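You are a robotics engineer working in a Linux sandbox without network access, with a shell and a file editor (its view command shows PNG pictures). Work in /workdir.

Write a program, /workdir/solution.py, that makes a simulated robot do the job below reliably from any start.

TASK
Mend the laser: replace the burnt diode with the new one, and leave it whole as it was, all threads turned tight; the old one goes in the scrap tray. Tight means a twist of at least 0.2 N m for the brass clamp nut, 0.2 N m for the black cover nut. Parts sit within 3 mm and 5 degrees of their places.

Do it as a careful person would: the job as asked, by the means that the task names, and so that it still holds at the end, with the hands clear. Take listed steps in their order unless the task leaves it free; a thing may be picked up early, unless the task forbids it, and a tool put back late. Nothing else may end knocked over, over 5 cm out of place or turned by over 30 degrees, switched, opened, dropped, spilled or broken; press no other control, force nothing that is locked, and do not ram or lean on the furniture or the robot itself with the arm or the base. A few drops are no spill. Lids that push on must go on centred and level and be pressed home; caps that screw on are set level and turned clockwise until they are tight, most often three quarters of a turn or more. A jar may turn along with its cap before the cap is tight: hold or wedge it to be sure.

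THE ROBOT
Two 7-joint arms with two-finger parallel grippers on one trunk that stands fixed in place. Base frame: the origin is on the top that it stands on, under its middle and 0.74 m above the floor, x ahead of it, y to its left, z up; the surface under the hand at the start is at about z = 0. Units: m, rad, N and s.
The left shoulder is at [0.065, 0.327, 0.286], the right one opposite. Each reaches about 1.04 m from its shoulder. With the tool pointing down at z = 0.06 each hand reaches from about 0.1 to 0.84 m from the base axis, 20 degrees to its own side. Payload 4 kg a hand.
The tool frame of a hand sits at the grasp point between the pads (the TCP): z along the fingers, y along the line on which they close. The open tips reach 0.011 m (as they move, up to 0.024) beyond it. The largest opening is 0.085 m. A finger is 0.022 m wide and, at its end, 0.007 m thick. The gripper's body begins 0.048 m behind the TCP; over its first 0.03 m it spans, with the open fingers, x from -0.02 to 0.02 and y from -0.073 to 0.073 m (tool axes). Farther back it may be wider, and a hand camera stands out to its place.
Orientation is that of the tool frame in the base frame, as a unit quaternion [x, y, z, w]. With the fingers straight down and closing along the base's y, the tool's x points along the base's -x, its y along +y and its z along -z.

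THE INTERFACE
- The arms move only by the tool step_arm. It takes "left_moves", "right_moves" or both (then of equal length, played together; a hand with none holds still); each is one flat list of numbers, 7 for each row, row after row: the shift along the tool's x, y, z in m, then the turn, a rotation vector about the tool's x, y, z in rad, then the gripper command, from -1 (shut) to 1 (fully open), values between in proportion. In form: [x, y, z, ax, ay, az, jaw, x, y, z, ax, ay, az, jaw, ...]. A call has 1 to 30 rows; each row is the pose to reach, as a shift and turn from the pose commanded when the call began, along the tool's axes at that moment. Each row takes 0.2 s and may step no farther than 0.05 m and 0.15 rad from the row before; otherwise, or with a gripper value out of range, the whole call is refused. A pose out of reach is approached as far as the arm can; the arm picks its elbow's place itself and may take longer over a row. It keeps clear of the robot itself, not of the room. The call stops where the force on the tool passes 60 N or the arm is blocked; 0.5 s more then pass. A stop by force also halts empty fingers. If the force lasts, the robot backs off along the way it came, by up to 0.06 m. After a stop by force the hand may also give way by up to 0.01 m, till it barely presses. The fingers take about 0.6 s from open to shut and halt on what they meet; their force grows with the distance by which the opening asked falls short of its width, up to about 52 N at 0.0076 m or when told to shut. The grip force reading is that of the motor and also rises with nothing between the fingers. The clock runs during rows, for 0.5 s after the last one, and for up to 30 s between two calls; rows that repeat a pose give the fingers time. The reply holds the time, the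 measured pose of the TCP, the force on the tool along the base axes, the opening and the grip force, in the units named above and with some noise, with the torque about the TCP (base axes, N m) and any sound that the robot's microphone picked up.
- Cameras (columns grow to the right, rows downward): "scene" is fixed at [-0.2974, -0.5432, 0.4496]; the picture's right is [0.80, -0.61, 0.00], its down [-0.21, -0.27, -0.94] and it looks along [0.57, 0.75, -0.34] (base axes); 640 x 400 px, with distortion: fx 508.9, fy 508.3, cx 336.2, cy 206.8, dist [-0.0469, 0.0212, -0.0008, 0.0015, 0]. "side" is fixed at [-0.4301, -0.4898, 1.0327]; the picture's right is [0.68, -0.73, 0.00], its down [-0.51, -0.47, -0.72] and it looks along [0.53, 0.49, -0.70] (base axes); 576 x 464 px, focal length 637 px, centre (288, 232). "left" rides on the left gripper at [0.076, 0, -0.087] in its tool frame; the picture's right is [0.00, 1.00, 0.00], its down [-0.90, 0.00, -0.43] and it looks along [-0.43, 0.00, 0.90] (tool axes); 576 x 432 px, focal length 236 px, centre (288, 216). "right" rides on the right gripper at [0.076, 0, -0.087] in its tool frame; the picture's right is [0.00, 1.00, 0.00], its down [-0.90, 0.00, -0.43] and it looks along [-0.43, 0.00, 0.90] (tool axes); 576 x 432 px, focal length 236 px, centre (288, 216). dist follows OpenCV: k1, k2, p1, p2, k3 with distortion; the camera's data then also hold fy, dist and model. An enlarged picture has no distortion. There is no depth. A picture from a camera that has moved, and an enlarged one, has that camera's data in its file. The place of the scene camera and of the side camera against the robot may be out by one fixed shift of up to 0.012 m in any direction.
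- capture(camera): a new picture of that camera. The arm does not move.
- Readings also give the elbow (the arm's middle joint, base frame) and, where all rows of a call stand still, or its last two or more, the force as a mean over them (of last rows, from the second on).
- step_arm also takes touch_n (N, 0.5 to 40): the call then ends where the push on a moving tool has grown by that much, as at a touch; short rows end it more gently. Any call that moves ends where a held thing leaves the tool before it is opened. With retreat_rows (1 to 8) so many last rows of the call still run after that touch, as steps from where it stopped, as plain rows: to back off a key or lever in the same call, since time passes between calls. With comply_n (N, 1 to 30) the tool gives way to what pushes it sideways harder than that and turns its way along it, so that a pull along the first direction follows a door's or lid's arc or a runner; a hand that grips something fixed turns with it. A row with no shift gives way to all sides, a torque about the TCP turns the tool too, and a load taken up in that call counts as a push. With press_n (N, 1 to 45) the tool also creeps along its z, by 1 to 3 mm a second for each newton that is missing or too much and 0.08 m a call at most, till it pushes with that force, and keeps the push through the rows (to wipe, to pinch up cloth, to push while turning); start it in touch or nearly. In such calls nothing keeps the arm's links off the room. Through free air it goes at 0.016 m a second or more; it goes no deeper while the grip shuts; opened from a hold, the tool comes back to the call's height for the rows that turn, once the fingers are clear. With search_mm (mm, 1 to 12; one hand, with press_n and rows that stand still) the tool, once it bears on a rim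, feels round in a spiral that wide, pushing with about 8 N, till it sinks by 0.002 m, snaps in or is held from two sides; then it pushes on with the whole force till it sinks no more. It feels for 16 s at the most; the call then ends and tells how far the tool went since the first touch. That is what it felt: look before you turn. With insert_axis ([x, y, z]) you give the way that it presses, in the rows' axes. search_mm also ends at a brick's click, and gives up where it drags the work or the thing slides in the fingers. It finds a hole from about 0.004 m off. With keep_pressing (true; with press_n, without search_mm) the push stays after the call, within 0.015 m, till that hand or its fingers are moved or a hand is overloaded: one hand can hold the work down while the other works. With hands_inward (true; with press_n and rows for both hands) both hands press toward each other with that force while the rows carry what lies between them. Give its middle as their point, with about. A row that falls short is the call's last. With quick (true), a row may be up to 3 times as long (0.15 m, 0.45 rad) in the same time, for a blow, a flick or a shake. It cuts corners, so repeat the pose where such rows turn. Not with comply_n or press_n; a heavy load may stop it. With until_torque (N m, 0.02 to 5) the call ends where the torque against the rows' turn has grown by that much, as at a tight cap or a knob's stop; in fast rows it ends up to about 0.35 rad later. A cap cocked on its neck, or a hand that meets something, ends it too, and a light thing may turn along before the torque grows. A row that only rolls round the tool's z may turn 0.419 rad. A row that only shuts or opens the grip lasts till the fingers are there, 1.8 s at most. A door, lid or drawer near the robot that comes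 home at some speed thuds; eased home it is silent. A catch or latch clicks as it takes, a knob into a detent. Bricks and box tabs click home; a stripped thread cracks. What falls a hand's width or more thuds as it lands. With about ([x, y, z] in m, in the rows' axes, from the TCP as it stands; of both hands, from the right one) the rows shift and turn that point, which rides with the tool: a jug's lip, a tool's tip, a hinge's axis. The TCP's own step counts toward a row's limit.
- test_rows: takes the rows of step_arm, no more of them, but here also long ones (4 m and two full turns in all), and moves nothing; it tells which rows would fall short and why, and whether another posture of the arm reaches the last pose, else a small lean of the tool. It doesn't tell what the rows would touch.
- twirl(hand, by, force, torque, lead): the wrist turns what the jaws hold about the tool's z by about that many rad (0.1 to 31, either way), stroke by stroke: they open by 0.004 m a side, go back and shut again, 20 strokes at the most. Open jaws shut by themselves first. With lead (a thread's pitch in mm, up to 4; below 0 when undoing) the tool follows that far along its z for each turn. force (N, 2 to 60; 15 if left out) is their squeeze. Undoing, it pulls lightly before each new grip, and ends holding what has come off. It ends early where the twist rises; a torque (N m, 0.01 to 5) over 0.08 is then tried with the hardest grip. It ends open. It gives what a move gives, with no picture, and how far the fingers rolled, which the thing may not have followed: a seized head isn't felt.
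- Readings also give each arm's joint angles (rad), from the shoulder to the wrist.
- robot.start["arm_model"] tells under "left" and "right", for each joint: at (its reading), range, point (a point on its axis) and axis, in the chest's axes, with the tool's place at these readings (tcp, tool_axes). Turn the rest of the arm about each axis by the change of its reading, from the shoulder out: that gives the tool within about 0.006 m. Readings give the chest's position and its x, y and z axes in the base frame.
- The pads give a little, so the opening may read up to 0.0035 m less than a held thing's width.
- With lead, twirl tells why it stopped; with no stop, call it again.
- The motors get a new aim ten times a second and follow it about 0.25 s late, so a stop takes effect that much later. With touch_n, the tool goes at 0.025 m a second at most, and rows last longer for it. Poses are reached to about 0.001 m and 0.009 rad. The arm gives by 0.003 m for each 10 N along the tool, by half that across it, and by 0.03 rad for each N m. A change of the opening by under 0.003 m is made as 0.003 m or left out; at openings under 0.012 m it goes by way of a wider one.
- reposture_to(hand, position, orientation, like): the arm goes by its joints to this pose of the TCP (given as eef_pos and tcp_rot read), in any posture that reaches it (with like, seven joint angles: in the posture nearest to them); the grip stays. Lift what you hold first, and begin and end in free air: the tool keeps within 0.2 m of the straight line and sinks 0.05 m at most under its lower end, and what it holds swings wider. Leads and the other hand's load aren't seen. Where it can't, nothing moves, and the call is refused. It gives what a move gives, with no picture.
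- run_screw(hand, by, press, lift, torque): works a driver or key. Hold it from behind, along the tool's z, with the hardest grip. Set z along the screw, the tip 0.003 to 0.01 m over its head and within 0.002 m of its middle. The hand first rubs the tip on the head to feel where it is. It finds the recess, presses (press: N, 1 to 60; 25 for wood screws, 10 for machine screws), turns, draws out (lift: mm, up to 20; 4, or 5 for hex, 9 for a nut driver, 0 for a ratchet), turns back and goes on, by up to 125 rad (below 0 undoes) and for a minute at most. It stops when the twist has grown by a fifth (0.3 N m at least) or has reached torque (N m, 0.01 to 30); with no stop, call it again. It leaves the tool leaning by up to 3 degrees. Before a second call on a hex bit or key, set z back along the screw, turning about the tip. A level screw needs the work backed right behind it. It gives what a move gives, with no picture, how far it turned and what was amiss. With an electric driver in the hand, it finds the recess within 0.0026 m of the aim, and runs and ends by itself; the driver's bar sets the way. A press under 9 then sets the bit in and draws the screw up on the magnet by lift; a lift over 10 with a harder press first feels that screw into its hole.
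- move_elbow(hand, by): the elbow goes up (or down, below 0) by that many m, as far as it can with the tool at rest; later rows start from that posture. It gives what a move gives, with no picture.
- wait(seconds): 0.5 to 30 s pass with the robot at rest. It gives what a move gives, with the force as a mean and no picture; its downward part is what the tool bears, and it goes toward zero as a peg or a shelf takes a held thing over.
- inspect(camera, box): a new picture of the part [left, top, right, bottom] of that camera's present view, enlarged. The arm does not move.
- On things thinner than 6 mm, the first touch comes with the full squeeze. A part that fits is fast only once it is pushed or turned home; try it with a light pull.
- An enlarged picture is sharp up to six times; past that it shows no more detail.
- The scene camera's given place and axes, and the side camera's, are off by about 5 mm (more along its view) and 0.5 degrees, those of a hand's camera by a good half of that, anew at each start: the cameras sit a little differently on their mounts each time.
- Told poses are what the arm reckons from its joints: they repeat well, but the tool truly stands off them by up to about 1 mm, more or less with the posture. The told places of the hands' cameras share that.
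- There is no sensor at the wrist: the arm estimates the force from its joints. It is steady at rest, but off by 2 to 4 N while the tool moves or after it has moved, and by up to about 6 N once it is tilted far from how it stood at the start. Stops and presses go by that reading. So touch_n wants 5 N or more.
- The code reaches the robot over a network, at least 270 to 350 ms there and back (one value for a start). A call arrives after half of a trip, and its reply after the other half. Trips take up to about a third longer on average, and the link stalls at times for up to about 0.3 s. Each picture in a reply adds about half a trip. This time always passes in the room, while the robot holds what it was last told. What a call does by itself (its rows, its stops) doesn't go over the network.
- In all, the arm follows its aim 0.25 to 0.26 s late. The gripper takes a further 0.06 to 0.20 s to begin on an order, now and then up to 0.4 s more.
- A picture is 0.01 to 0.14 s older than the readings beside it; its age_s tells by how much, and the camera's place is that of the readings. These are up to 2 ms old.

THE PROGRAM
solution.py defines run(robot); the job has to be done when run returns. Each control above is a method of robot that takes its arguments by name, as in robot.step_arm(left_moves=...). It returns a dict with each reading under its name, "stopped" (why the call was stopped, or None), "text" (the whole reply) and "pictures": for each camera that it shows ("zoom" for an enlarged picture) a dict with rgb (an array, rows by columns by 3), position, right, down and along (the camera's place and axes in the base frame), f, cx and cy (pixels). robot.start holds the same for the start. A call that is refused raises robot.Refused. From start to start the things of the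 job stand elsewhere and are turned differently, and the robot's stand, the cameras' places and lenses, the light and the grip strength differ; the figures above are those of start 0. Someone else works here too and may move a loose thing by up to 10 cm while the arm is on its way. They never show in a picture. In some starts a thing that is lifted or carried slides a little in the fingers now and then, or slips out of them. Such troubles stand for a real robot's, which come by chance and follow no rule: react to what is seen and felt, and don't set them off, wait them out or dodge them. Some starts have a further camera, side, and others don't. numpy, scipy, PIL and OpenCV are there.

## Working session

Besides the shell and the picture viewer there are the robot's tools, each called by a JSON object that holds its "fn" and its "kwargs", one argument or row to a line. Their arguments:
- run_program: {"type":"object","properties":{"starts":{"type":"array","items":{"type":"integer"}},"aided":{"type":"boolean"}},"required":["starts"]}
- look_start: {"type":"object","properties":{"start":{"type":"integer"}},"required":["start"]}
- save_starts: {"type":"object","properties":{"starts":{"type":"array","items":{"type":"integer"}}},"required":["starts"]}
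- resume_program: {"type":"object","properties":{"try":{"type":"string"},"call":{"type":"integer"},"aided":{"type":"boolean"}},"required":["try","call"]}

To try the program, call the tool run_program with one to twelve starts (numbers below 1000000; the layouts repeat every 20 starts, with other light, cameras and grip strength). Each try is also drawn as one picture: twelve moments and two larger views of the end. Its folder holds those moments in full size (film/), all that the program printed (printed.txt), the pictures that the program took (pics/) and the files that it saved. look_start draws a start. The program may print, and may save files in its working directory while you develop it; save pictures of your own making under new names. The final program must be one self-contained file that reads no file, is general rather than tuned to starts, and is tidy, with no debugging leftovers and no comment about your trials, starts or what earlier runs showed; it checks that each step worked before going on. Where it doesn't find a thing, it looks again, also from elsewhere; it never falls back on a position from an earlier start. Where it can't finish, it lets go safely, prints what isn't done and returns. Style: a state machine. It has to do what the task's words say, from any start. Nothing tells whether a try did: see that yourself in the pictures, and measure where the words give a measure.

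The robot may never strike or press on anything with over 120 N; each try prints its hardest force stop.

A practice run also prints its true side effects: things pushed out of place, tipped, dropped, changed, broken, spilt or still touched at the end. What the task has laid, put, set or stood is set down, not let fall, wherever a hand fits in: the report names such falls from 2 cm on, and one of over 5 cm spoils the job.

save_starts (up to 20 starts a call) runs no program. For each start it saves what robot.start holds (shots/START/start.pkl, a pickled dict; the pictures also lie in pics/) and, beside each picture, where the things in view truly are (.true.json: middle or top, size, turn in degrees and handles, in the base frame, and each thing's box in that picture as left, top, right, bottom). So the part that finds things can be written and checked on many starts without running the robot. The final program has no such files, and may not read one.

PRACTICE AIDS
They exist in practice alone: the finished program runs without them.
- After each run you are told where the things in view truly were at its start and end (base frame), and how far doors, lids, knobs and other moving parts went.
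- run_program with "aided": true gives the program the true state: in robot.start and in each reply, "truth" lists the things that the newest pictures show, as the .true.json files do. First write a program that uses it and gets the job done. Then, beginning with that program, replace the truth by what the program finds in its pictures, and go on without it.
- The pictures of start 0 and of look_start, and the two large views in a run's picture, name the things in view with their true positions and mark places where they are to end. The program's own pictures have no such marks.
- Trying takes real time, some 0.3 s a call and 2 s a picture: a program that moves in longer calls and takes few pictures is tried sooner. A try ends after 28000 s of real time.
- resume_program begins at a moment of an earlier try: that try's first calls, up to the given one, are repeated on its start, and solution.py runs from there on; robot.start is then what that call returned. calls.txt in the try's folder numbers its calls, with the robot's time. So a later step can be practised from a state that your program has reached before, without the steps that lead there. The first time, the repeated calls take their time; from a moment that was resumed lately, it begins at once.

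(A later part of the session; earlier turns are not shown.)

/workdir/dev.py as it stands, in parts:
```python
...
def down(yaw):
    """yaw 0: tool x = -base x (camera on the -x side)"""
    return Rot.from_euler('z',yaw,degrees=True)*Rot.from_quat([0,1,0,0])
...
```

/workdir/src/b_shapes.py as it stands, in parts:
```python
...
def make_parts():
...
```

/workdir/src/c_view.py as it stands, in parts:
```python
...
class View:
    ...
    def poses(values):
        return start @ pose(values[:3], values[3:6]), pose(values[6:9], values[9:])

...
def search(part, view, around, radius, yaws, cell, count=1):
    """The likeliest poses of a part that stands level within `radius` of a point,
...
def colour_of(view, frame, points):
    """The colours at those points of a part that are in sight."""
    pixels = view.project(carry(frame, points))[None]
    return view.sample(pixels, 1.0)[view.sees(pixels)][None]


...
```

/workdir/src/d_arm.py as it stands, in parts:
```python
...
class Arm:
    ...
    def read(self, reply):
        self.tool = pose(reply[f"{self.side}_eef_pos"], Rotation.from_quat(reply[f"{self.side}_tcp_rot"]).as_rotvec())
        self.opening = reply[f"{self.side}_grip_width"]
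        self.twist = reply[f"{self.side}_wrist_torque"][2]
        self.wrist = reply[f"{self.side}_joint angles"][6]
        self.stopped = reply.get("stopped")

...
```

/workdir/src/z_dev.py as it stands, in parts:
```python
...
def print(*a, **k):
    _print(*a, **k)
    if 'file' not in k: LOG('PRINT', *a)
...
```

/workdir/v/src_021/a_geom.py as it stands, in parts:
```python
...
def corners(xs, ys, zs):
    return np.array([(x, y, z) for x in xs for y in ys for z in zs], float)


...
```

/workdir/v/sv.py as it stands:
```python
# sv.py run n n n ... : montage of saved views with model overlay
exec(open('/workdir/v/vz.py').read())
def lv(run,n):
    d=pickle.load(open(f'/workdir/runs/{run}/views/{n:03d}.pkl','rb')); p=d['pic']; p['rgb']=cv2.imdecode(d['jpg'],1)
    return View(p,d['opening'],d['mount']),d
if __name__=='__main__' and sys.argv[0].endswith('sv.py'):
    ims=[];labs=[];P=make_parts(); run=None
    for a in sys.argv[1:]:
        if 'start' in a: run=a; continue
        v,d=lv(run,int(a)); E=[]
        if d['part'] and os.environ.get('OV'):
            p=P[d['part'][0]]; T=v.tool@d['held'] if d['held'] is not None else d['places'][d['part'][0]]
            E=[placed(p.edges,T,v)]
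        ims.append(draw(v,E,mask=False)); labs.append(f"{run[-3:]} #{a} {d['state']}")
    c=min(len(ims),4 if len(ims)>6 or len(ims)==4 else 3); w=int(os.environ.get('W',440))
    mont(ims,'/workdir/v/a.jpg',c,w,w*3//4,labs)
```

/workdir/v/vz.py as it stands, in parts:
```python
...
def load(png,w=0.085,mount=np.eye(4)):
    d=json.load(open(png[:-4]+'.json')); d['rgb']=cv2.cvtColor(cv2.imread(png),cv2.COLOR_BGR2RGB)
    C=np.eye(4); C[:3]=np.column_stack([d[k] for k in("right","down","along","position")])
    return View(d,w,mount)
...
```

View /workdir/v/a.jpg

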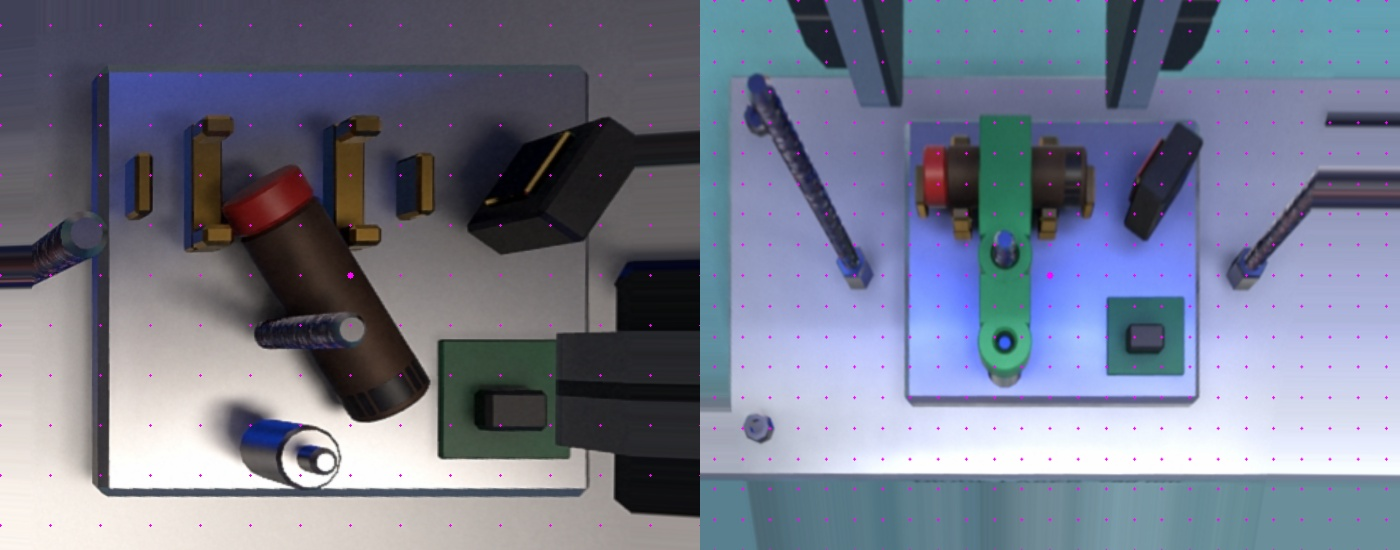

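```bash
cd /workdir; python3 - <<'E'
import re,glob,numpy as np
free=[];back=[]
for f in sorted(glob.glob('runs/025_start*/log.txt')):
    seq=[];out=[];st=''
    for l in open(f):
        m=re.search(r'\] ([A-Z]{3,}) ',l)
        if m and m.group(1)!='PRINT': st=m.group(1)
        m=re.search(r'roll (\S+)->(\S+) .* tw (\S+)',l)
        if m and st=='TIGHTEN':
            a,b,t=map(float,m.groups())
            if a==0.04: seq.append(t); continue
            if abs(a-b)<0.1: free.append(t)
        if m and st=='LOOSEN': back.append(float(m.group(3)))
        if seq: out.append(' '.join(f'{t*100:.0f}' for t in seq)); seq=[]
    print(f[5:16],' | '.join(out))
print(np.percentile(free,[0,5,50,95,100]),np.percentile(back,[0,5,50,95,100]))
E
cat > v/m2.py <<'E'
exec(open('/workdir/v/sv.py').read())
P=make_parts()
for run in sorted(glob.glob('runs/025_start*')):
    run=run[5:]; o=[]
    for f in sorted(glob.glob(f'runs/{run}/views/*.pkl')):
        d=pickle.load(open(f,'rb'))
        if d['state']=='grasp' and d['part'][0] in('burnt','diode'):
            v,d=lv(run,int(f[-7:-4])); T=d['places'][d['part'][0]]
            c=colour_of(v,T,corners((-0.004, 0, 0.004), np.linspace(-0.016, 0.014, 8), (0.007,)))[0]
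            r=colour_of(v,T,corners((-0.004, 0, 0.004), (0.021,0.023), (0.007,)))[0]
            s=d['part'][0][0]
            if s not in [x[0] for x in o] and len(r): o.append(f"{s} {np.median(c,0).astype(int)} r{np.median(r,0).astype(int)}")
    print(run,*o)
E
python3 v/m2.py; python3 -c "
import cv2,glob,numpy as np
fs=sorted(glob.glob('runs/025_start2/film/*')); print(fs[:3],len(fs))
a=[cv2.imread(fs[i]) for i in (2,3,4,5,8,11)]; print(a[0].shape)
cv2.imwrite('v/a.jpg',np.hstack([cv2.resize(x[30:260,240:400],None,fx=1.5,fy=1.5,interpolation=cv2.INTER_CUBIC) for x in a]))"
```

```text
025_start1/ 43 35 37 42 | 11 28 36 34 17 18 39 36 46 | 26 40 35 33
025_start10 
025_start11 24 41 42 44 | 21 27 28 27 29 39 29 29 38 | 21 32 41 31 48
025_start12 20 23 5 3 -1 8 11 4 17 19 12 14 17 25 22 28 25 29 | 26 38 43 53 | 17 21 20 20 24 27 35 39 43 | 49 40 54 47
025_start13 42 42 40 45 | 58 58 51 36 | 26 31 51 51
025_start14 33 32 25 31 23 20 26 32 44 48 | 27 20 26 32 42 38
025_start2/ 21 28 27 35 30 27 21 21 12 3 0 -8 -17 -19 -14 -5 11 23 | 25 22 16 21 22 15 18 8 3 0 -6 -4 6 25 29 36 28 30 | 16 22 30 41 42 | 15 17 21 30 21 16 17 14 14 13 10 1 0 -2 8 20 19 33
025_start3/ 22 16 21 24 27 25 32 30 13 9 9 12 8 6 7 11 9 17 | 53 55 47 34 | 35 29 28 31 25 19 14 6 7 9 14 12 15 16 11 8 3 14 | 53 57 48 58 | 64 70 65 54
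025_start5/ 
025_start6/ 37 39 38 38 | 13 22 22 3 23 18 28 29 29 44 | 27 33 44 38
025_start7/ 27 27 22 21 17 27 39 42 54 | 41 47 50 36 | 44 26 51 49
025_start9/ 24 31 28 24 33 38 21 24 -12 26 28 30 24 35 35 36 | 39 22 45 46
[-0.29  -0.149  0.01   0.238  0.36 ] [-0.29   -0.18   -0.01    0.2425  0.42  ]
025_start1 b [36 27 25] r[149  42  41] d [27 41 78] r[189  61  59]
025_start10 b [32 22 20] r[131  32  30]
025_start11 b [23 17 17] r[101  27  38] d [35 35 48] r[159  37  37]
025_start12 b [20 12 10] r[86 21 20] d [37 32 47] r[119  20  20]
025_start13 b [20 14 11] r[91 18 17] d [39 39 55] r[93 24 23]
025_start14 b [25 17 15] r[122  33  31] d [42 40 52] r[158  34  31]
025_start2 b [19 13 11] r[99 21 20] d [57 52 61] r[80 17 17]
025_start3 b [28 19 15] r[130  27  24] d [25 24 47] r[130  29  28]
025_start5 b [22 16 14] r[96 19 19] d [27 30 48] r[118  30  30]
025_start6 b [29 22 18] r[119  24  24] d [52 49 70] r[188  46  43]
025_start7 b [29 21 16] r[125  30  25] d [64 58 67] r[193  47  39]
025_start9 b [23 15 11] r[102  22  19] d [58 49 50] r[126  30  26]
['runs/025_start2/film/00_0s.png', 'runs/025_start2/film/01_53s.png', 'runs/025_start2/film/02_106s.png'] 12
(400, 640, 3)
```

View /workdir/v/a.jpg

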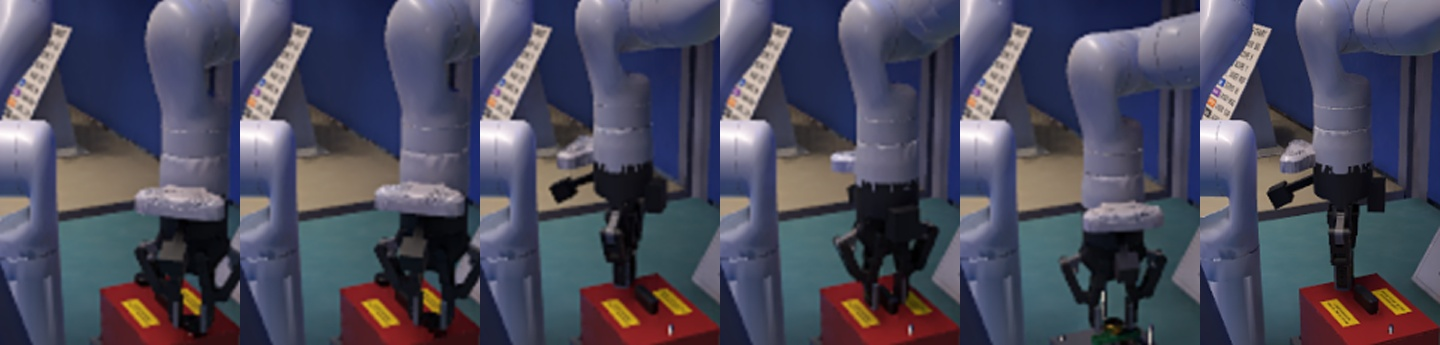

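```bash
cd /workdir; rm -rf v/src_025; cp -r src v/src_025
cat > src/a_geom.py <<'E'
"""Replace the laser's burnt diode.

The right arm does the work, guided by its hand camera. Lengths are in m and
angles in rad; a pose is a 4 x 4 matrix in the base frame unless said otherwise.
"""
import copy
import functools
import itertools
import re
from collections import namedtuple
from enum import Enum

import cv2
import numpy as np
from scipy.spatial.transform import Rotation

DEG = np.pi / 180


# ---------------------------------------------------------------- geometry

def pose(shift=(0, 0, 0), turn=(0, 0, 0)):
    """The pose with this origin and this rotation vector."""
    result = np.eye(4)
    result[:3, :3] = cv2.Rodrigues(np.array(turn, float))[0]
    result[:3, 3] = shift
    return result


def level(x, y, z, yaw=0.0):
    return pose((x, y, z), (0, 0, yaw))


def downward(x, y, z, yaw=0.0, lean=0.0):
    """A tool pose with the fingers down. At yaw 0 the camera is on the -x side;
    a lean lifts the camera."""
    return level(x, y, z, yaw) @ pose(turn=(0, np.pi + lean, 0))


def inverse(frame):
    result = np.eye(4)
    result[:3, :3] = frame[:3, :3].T
    result[:3, 3] = -frame[:3, :3].T @ frame[:3, 3]
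    return result


def carry(frame, points):
    return np.asarray(points, float) @ frame[:3, :3].T + frame[:3, 3]


def shifted(frame, x=0.0, y=0.0, z=0.0):
    return pose((x, y, z)) @ frame


def at_height(frame, z):
    return shifted(frame, z=z - frame[2, 3])


def turn_of(frame):
    return Rotation.from_matrix(frame[:3, :3]).as_rotvec()


def yaw_of(frame):
    """The heading of a frame, taken from its y axis."""
    return np.arctan2(-frame[0, 1], frame[1, 1])


def tilt_of(frame):
    return np.arccos(np.clip(frame[2, 2], -1, 1))


def wrap(angle, period=2 * np.pi):
    return (angle + period / 2) % period - period / 2


def gap(a, b):
    """Distance and angle between two poses."""
    return np.linalg.norm(a[:3, 3] - b[:3, 3]), np.linalg.norm(turn_of(inverse(a) @ b))


def blend(start, end, share, spin=0.0):
    """The pose that share of the way; `spin` of its turn is made about the vertical."""
    rest = turn_of(inverse(level(0, 0, 0, spin) @ start) @ end)
    result = level(0, 0, 0, spin * share) @ start @ pose(turn=rest * share)
    result[:3, 3] = start[:3, 3] + share * (end[:3, 3] - start[:3, 3])
    return result


def corners(xs, ys, zs):
    return np.array([(x, y, z) for x in xs for y in ys for z in zs], float)


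def grid(x, y, z, half, cell):
    steps = np.arange(-round(half / cell), round(half / cell) + 1) * cell
    return np.stack(np.broadcast_arrays(x + steps[None], y + steps[:, None], z), axis=-1)


# ------------------------------------------------------------------ shapes
# An edge is an array of rows (point, direction); a block is a set of points
# that span a convex solid.

def line(start, end, step=0.002):
    start, end = np.array(start, float), np.array(end, float)
    length = np.linalg.norm(end - start)
    count = max(2, round(length / step))
    points = start + np.outer((np.arange(count) + 0.5) / count, end - start)
    return np.hstack([points, np.tile((end - start) / length, (count, 1))])


def rectangle(size_x, size_y, z, x=0.0, corner=0.001, step=0.002):
    a, b = size_x / 2, size_y / 2
    return np.vstack([line((x + s * a, corner - b, z), (x + s * a, b - corner, z), step) for s in (1, -1)]
                     + [line((x - a + corner, s * b, z), (x + a - corner, s * b, z), step) for s in (1, -1)])


def circle(radius, z, x=0.0, y=0.0, count=20, around=0.0, span=np.pi):
    t = around + span * (2 * (np.arange(count) + 0.5) / count - 1)
    return np.column_stack([x + radius * np.cos(t), y + radius * np.sin(t), np.full(count, z),
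                            -np.sin(t), np.cos(t), np.zeros(count)])


def moved(frame, edges):
    return np.hstack([carry(frame, edges[:, :3]), edges[:, 3:] @ frame[:3, :3].T])


def box(half_x, half_y, top, x=0.0, y=0.0, foot=0.0):
    return corners((x - half_x, x + half_x), (y - half_y, y + half_y), (foot, top))


def drum(radius, top, x=0.0, y=0.0, foot=0.0):
    return np.vstack([circle(radius, z, x, y, 16)[:, :3] for z in (foot, top)])


def tint(hue, width, least=0.25):
    """A function that rates colours from 0 to 1 by how near they come to that hue (degrees)."""
    def rate(rgb):
        hsv = cv2.cvtColor(rgb / 255, cv2.COLOR_RGB2HSV)
        near = np.clip((width - np.abs(wrap(hsv[..., 0] - hue, 360))) / 8 + 0.5, 0, 1)
        return near * np.clip((hsv[..., 1] - least) / 0.12 + 0.5, 0, 1) * (hsv[..., 2] > 0.06)
    return rate


red, green, yellow, teal = tint(357, 22), tint(143, 22, 0.3), tint(48, 16, 0.4), tint(187, 24, 0.1)


def warm(rgb):
    """Brass and copper, which glare to white."""
    return np.maximum(tint(35, 28, 0.2)(rgb), rgb[..., 0] > 240)


def black(rgb):
    top, low = rgb.max(axis=-1), rgb.min(axis=-1)
    return ((top < 60) | (top < 190) & (top - low < 0.25 * top)).astype(np.float32)
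E
cat > src/b_shapes.py <<'E'


# ------------------------------------------------------------------- parts

BASE, DECK = 0.014, 0.03        # heights of the laser's two plates
LASER_BLOCKS = (
    [box(0.0715, 0.115, BASE), box(0.043, 0.049, DECK), box(0.012, 0.013, 0.032, -0.025, -0.031),
     box(0.004, 0.006, 0.037, -0.025, -0.031), carry(level(0.018, -0.033, 0, -0.56), box(0.014, 0.0045, 0.057)),
     drum(0.003, 0.069, -0.011, 0.016), drum(0.006, 0.05, -0.034, 0.016), drum(0.0025, 0.058, -0.034, 0.016)]
    + [drum(radius, top, 0, y) for y in (-0.068, 0.068) for radius, top in ((0.003, 0.122), (0.006, 0.022))]
    + [box(0.013, 0.003, 0.034, 0.018, y) for y in (0.001, 0.031)]
    + [box(0.002, 0.003, 0.043, x, y) for x in (0.007, 0.029) for y in (0.001, 0.031)]
    + [box(0.006, 0.0015, 0.042, 0.018, y) for y in (-0.0115, 0.0435)])
HALF_TURN = level(0, 0, 0, np.pi)


class Part:
    """A thing of the job. Its frame has the laser's axes when it is in place."""
    blocks = ()                 # its body
    face = None                 # points that span what has its colour
    outline = None              # its edges
    period = np.pi              # the turn after which it looks the same, 0 if round
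    freedom = (1, 1, 1)         # which of its axes a turn can be seen about
    attitudes = ((0, 0, 0),)    # the ways it may lie, as rotation vectors, the likeliest first
    rests = ((2, 0, 0),)        # how it can rest: an axis, its angle from the vertical, the tumbles to right it
    grip = None                 # the tool's usual pose in its frame
    width = opening = 0.0       # of the fingers: on it, and on the way to it
    lift = 0.0                  # how far it must rise to come clear of its seat

    def __init__(self, name, colour, seat=None, spare=0.0):
        self.name, self.colour = name, colour
        self.seat = seat        # its place in the laser's frame
        self.spare = spare      # room to be left around it on the bench
        self.home = None        # its pose on the laser
        self.place = None       # its pose as last seen
        self.hull = np.vstack(self.blocks)
        low, high = self.hull.min(axis=0), self.hull.max(axis=0)
        self.middle, self.half, self.foot = (low + high) / 2, (high - low) / 2, low[2]
        self.radius = max(self.half[:2])
        self.is_tall = self.half[2] > 0.025

    def edges(self, eye):
        """The edges that show from a point in its frame."""
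        return self.outline

    def usual_grips(self):
        """Pairs of its pose and the tool's in its frame, to take it as it stands level."""
        return [(self.place, self.grip), (self.place, self.grip @ HALF_TURN)]

    def pinches(self):
        """Other ways to hold it: its pose, a frame in it that lies between the pads
        with y from one to the other, and the width there."""
        return []

    def can_mount(self, held):
        """Whether it can be put in its seat as it is held."""
        return held[2, 2] < -0.97

    def disorder(self, up):
        """How far it is from lying right, in tumbles, with `up` as the vertical in its frame."""
        return np.min([tumbles + np.abs(np.arccos(np.clip(up[..., axis], -1, 1)) - angle * DEG) / (25 * DEG)
                       for axis, angle, tumbles in self.rests], axis=0)

    def turned(self, frame, yaws):
        """The poses with its middle at the origin that lie like `frame`, turned by these yaws."""
        if self.period == 0 and abs(frame[2, 2]) > 0.97:
            yaws = (0,)
        return [level(0, 0, 0, yaw) @ shifted(frame, *-carry(frame, self.middle)) for yaw in yaws]


class Cover(Part):
    blocks = (box(0.058, 0.085, 0.089), box(0.007, 0.026, 0.111))
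    outline = np.vstack([rectangle(0.116, 0.17, 0.089, step=0.004)]
                        + [rectangle(0.0222, 0.0702, 0.0894, x=x, step=0.004) for x in (-0.036, 0.036)])
    face = outline[:, :3]
    grip, width, opening, lift = downward(0, 0, 0.116, -90 * DEG), 0.014, 0.03, 0.011


class Shield(Part):
    blocks = (box(0.049, 0.055, 0.065), drum(0.01, 0.083))
    outline = np.vstack([rectangle(0.0963, 0.1082, 0.065, step=0.003), circle(0.009, 0.083, count=16)])
    face = outline[:-16, :3]
    grip, width, opening, lift = downward(0, 0, 0.0905, -105 * DEG), 0.0196, 0.032, 0.009


class Tray(Part):
    floor = 0.004
    blocks = ([box(0.055, 0.045, floor)] + [box(0.003, 0.045, 0.025, x=x) for x in (-0.052, 0.052)]
              + [box(0.055, 0.003, 0.025, y=y) for y in (-0.042, 0.042)])
    outline = rectangle(0.11, 0.09, 0.025, corner=0.014, step=0.003)
    face = outline[:, :3]


class Nut(Part):
    """A knurled disc on a boss."""
    drums = ((0.0128, 0.005, 0.015), (0.0065, 0.0, 0.005))
    blocks = [drum(radius, top, foot=foot) for radius, foot, top in drums]
    face = blocks[0]
    period, freedom = 0, (1, 1, 0)
    attitudes = [(0, tilt * DEG, 0) for tilt in (0, 90, 180, 35, 62, 120, 150)]
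    rests = ((2, 0, 0), (2, 90, 1), (2, 180, 2))
    grip, width, opening, lift = downward(0, 0, 0.0285), 0.0256, 0.035, 0.012

    def edges(self, eye):
        towards, aside = np.arctan2(eye[1], eye[0]), np.hypot(eye[0], eye[1])
        slant = aside / np.linalg.norm(eye)
        edges = [circle(0.0033, 0.015 * (eye[2] > 0))] if slant < 0.95 else []
        for radius, foot, top in self.drums:
            for z, inner in ((foot, eye[2] < foot), (top, eye[2] > top)):
                edges.append(circle(radius - 0.0003 * inner, z + 0.0004 * (not inner) * np.sign(foot + top - 2 * z),
                                    count=round(radius * 1600), around=towards, span=1.3))
                if inner:
                    edges.append(circle(radius, z, count=round(radius * 2200), around=towards + np.pi, span=1.55))
            if slant > 0.6:
                for x, y in circle(radius, 0, count=2, around=towards, span=2 * np.arccos(radius / aside))[:, :2]:
                    edges.append(line((x, y, foot + 0.001), (x, y, top - 0.001), 0.0008))
        edges = np.vstack(edges)
        sight = edges[:, None, :3] + np.arange(0.001, 0.03, 0.001)[:, None] * eye / np.linalg.norm(eye)
        out, z = np.hypot(sight[..., 0], sight[..., 1]), sight[..., 2]
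        hidden = [(out < radius - 0.0004) & (foot + 0.0004 < z) & (z < top - 0.0004) for radius, foot, top in self.drums]
        return edges[~np.any(hidden, axis=(0, 2))]

    def usual_grips(self):
        return [(level(*self.place[:3, 3], yaw * DEG), self.grip) for yaw in (-90, -135, -45, 180, -10, 90)]

    def pinches(self):
        first = np.arctan2(self.place[2, 1], self.place[2, 0])
        spins = [self.place @ level(0, 0, 0, first + step * 15 * DEG) for step in range(24)]
        return [(spin, pose((0, 0, 0.01)), self.width) for spin in spins if abs(spin[2, 1]) < 0.2]

    def can_mount(self, held):
        return held[2, 2] < -np.cos(4.5 * DEG) and abs(carry(held, (0, 0, 0.01))[0]) < 0.002


class Bar(Part):
    """The clamp bar, alike on both faces; its origin is under the hole for the stud."""
    pin = -0.0231
    blocks = (box(0.034, 0.0078, 0.009, x=0.003),)
    face = blocks[0]
    period = 2 * np.pi
    attitudes = [(roll * DEG, pitch * DEG, 0) for roll, pitch in (
        (0, 0), (90, 0), (40, 0), (-40, 0), (0, 22), (0, -22), (0, 45), (0, -45))]
    rests = ((2, 0, 0), (2, 180, 0), (1, 0, 1), (1, 180, 1))
    grip, width, opening, lift = downward(-0.01, 0, 0.026), 0.0157, 0.023, 0.021

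    def edges(self, eye):
        if eye[2] < 0.0045:
            flip = pose((0, 0, 0.009), (np.pi, 0, 0))
            return moved(flip, self.edges(carry(flip, eye) + (0, 0, 1e-9)))
        side, slant = np.sign(eye[1]) * 0.0075, abs(eye[1] / eye[2])
        rails = [(-side, 0.0087), (side, 0.0087)] + [(side, 0.0003)] * int(slant > 0.45)
        edges = [line((start, y, z), (end, y, z), 0.0012)
                 for start, end in ((0.007, 0.036), (-0.017, -0.007)) for y, z in rails[int(slant > 6):]]
        if slant > 0.45:
            y = side * np.sign(0.037 - eye[0])
            edges += [line((x, y, 0.001), (x, y, 0.008), 0.0008) for x, y in ((0.0372, y), (-0.031, 0))]
        if slant < 2.5:
            z = 0.0088 * (eye[0] < 0.037)
            edges += [circle(0.0079, 0.0083, x=self.pin, count=6, around=way * np.pi / 2, span=0.3) for way in (1, -1)]
            edges += [circle(0.0078, 0.0007 if eye[0] < self.pin else 0.0087, x=self.pin, around=np.pi, span=1.19),
                      line((0.0372, -0.006, z), (0.0372, 0.006, z), 0.0008),
                      circle(0.0036, 0.0083), circle(0.0031, 0.0083, x=self.pin)]
        return np.vstack(edges)

    def pinches(self):
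        roll, width = (0, self.width) if abs(self.place[2, 1]) < abs(self.place[2, 2]) else (np.pi / 2, 0.009)
        pinches = [(pose((x, 0, 0.0045), (roll, 0, 0)), width) for x in (-0.023, -0.01, 0.003, 0.017, 0.03)]
        pinches.append((level(*self.middle, np.pi / 2), 0.068))
        return [(self.place, frame @ turn, width) for frame, width in pinches for turn in (np.eye(4), HALF_TURN)]

    def can_mount(self, held):
        return held[2, 2] < -0.98 and abs(held[1, 1]) > 0.98 and abs(inverse(held)[0, 3] + 0.01) < 0.007


class Diode(Part):
    """Its red end lies at +y."""
    along = pose(turn=(-np.pi / 2, 0, 0))
    blocks = (carry(along, drum(0.0081, 0.025, foot=-0.025)),)
    face = carry(along, drum(0.007, 0.025, foot=0.018))
    period, freedom = 2 * np.pi, (1, 0, 1)
    attitudes = [(pitch * DEG, 0, 0) for pitch in (0, 90, 22, -22, 50, -50, -90)]
    rests = ((1, 90, 0), (1, 0, 1), (1, 180, 1))
    grip = downward(0, 0, 0, -90 * DEG, 25 * DEG) @ pose((0.0045, 0, -0.021))
    width, opening, lift = 0.0156, 0.024, 0.012

    def edges(self, eye):
        eye = carry(inverse(self.along), eye)
        towards, aside = np.arctan2(eye[1], eye[0]), max(np.hypot(eye[0], eye[1]), 0.02)
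        edges = [line((x, y, start), (x, y, end), step)
                 for x, y in circle(0.008, 0, count=2, around=towards, span=2 * np.arccos(0.008 / aside))[:, :2]
                 for start, end, step in ((-0.0232, -0.0186, 0.0007), (-0.018, 0.0165, 0.002), (0.019, 0.024, 0.0005))]
        for z, radius, count in ((0.025, 0.0074, 16), (0.0182, 0.0078, 14), (-0.0184, 0.008, 14),
                                 (-0.0234, 0.008, 8), (-0.025, 0.0073, 8)):
            beyond = abs(z) > 0.024 and eye[2] / z > 1
            edges.append(circle(radius, z, count=count, around=towards + np.pi * beyond, span=1.1))
        return moved(self.along, np.vstack(edges))

    def usual_grips(self):
        return [(self.place, self.grip)]

    def pinches(self):
        rolls = np.arange(6) * 30 * DEG if abs(self.place[2, 1]) > 0.95 else (0,)
        pinches = [(level(0, y, 0, np.pi / 2), self.width) for y in np.arange(-3, 4) * 0.007] + [(np.eye(4), 0.05)]
        return [(self.place @ pose(turn=(0, roll, 0)), frame @ turn, width)
                for roll in rolls for frame, width in pinches for turn in (np.eye(4), HALF_TURN)]

    def can_mount(self, held):
        """The fingers have to go between the prongs of its saddles."""
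        tool = inverse(held)
        lean = np.arctan2(tool[1, 2], -tool[2, 2])
        _, y, z = carry(tool, (-0.011, 0, 0.024))
        return (tool[0, 1] > 0.9 and 0.25 < lean < 0.55 and z < -0.002
                and y + z * np.tan(lean) > -0.0098 and y - z / np.tan(lean) < 0.0098)


def make_parts():
    return dict(
        near_nut=Nut("black cover nut", black, (0, -0.068, 0.103)),
        far_nut=Nut("black cover nut", black, (0, 0.068, 0.103)),
        cover=Cover("red cover", red, (0, 0, BASE)),
        shield=Shield("heat shield", warm, (0, 0, BASE)),
        brass_nut=Nut("brass clamp nut", warm, (-0.011, 0.016, 0.059)),
        bar=Bar("clamp bar", green, (-0.011, 0.016, 0.05)),
        burnt=Diode("burnt diode", red, (0.018, 0.016, 0.042)),
        diode=Diode("new diode", red, (0.018, 0.016, 0.042), spare=0.1),
        tray=Tray("scrap tray", yellow, spare=0.1))
E
python3 - <<'E'
import numpy as np
exec(open('/workdir/src/a_geom.py').read()); exec(open('/workdir/src/b_shapes.py').read())
print(Diode.grip); P=make_parts(); d=P['diode']; print(d.foot,d.half,d.middle,d.can_mount(inverse(d.grip)),d.can_mount(inverse(HALF_TURN@d.grip)), P['near_nut'].half, np.abs(pose(turn=(1e-6,0,0))[2,1]))
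E
```

```text
[[-5.54953465e-17  1.00000000e+00 -2.58779051e-17  2.93706947e-19]
 [ 9.06307787e-01  6.12323400e-17  4.22618262e-01 -4.79659845e-03]
 [ 4.22618262e-01  0.00000000e+00 -9.06307787e-01  2.09342457e-02]
 [ 0.00000000e+00  0.00000000e+00  0.00000000e+00  1.00000000e+00]]
-0.007944360771266168 [0.00794436 0.025      0.00794436] [0. 0. 0.] True False [0.01255405 0.01255405 0.0075    ] 9.999999999998333e-07
```

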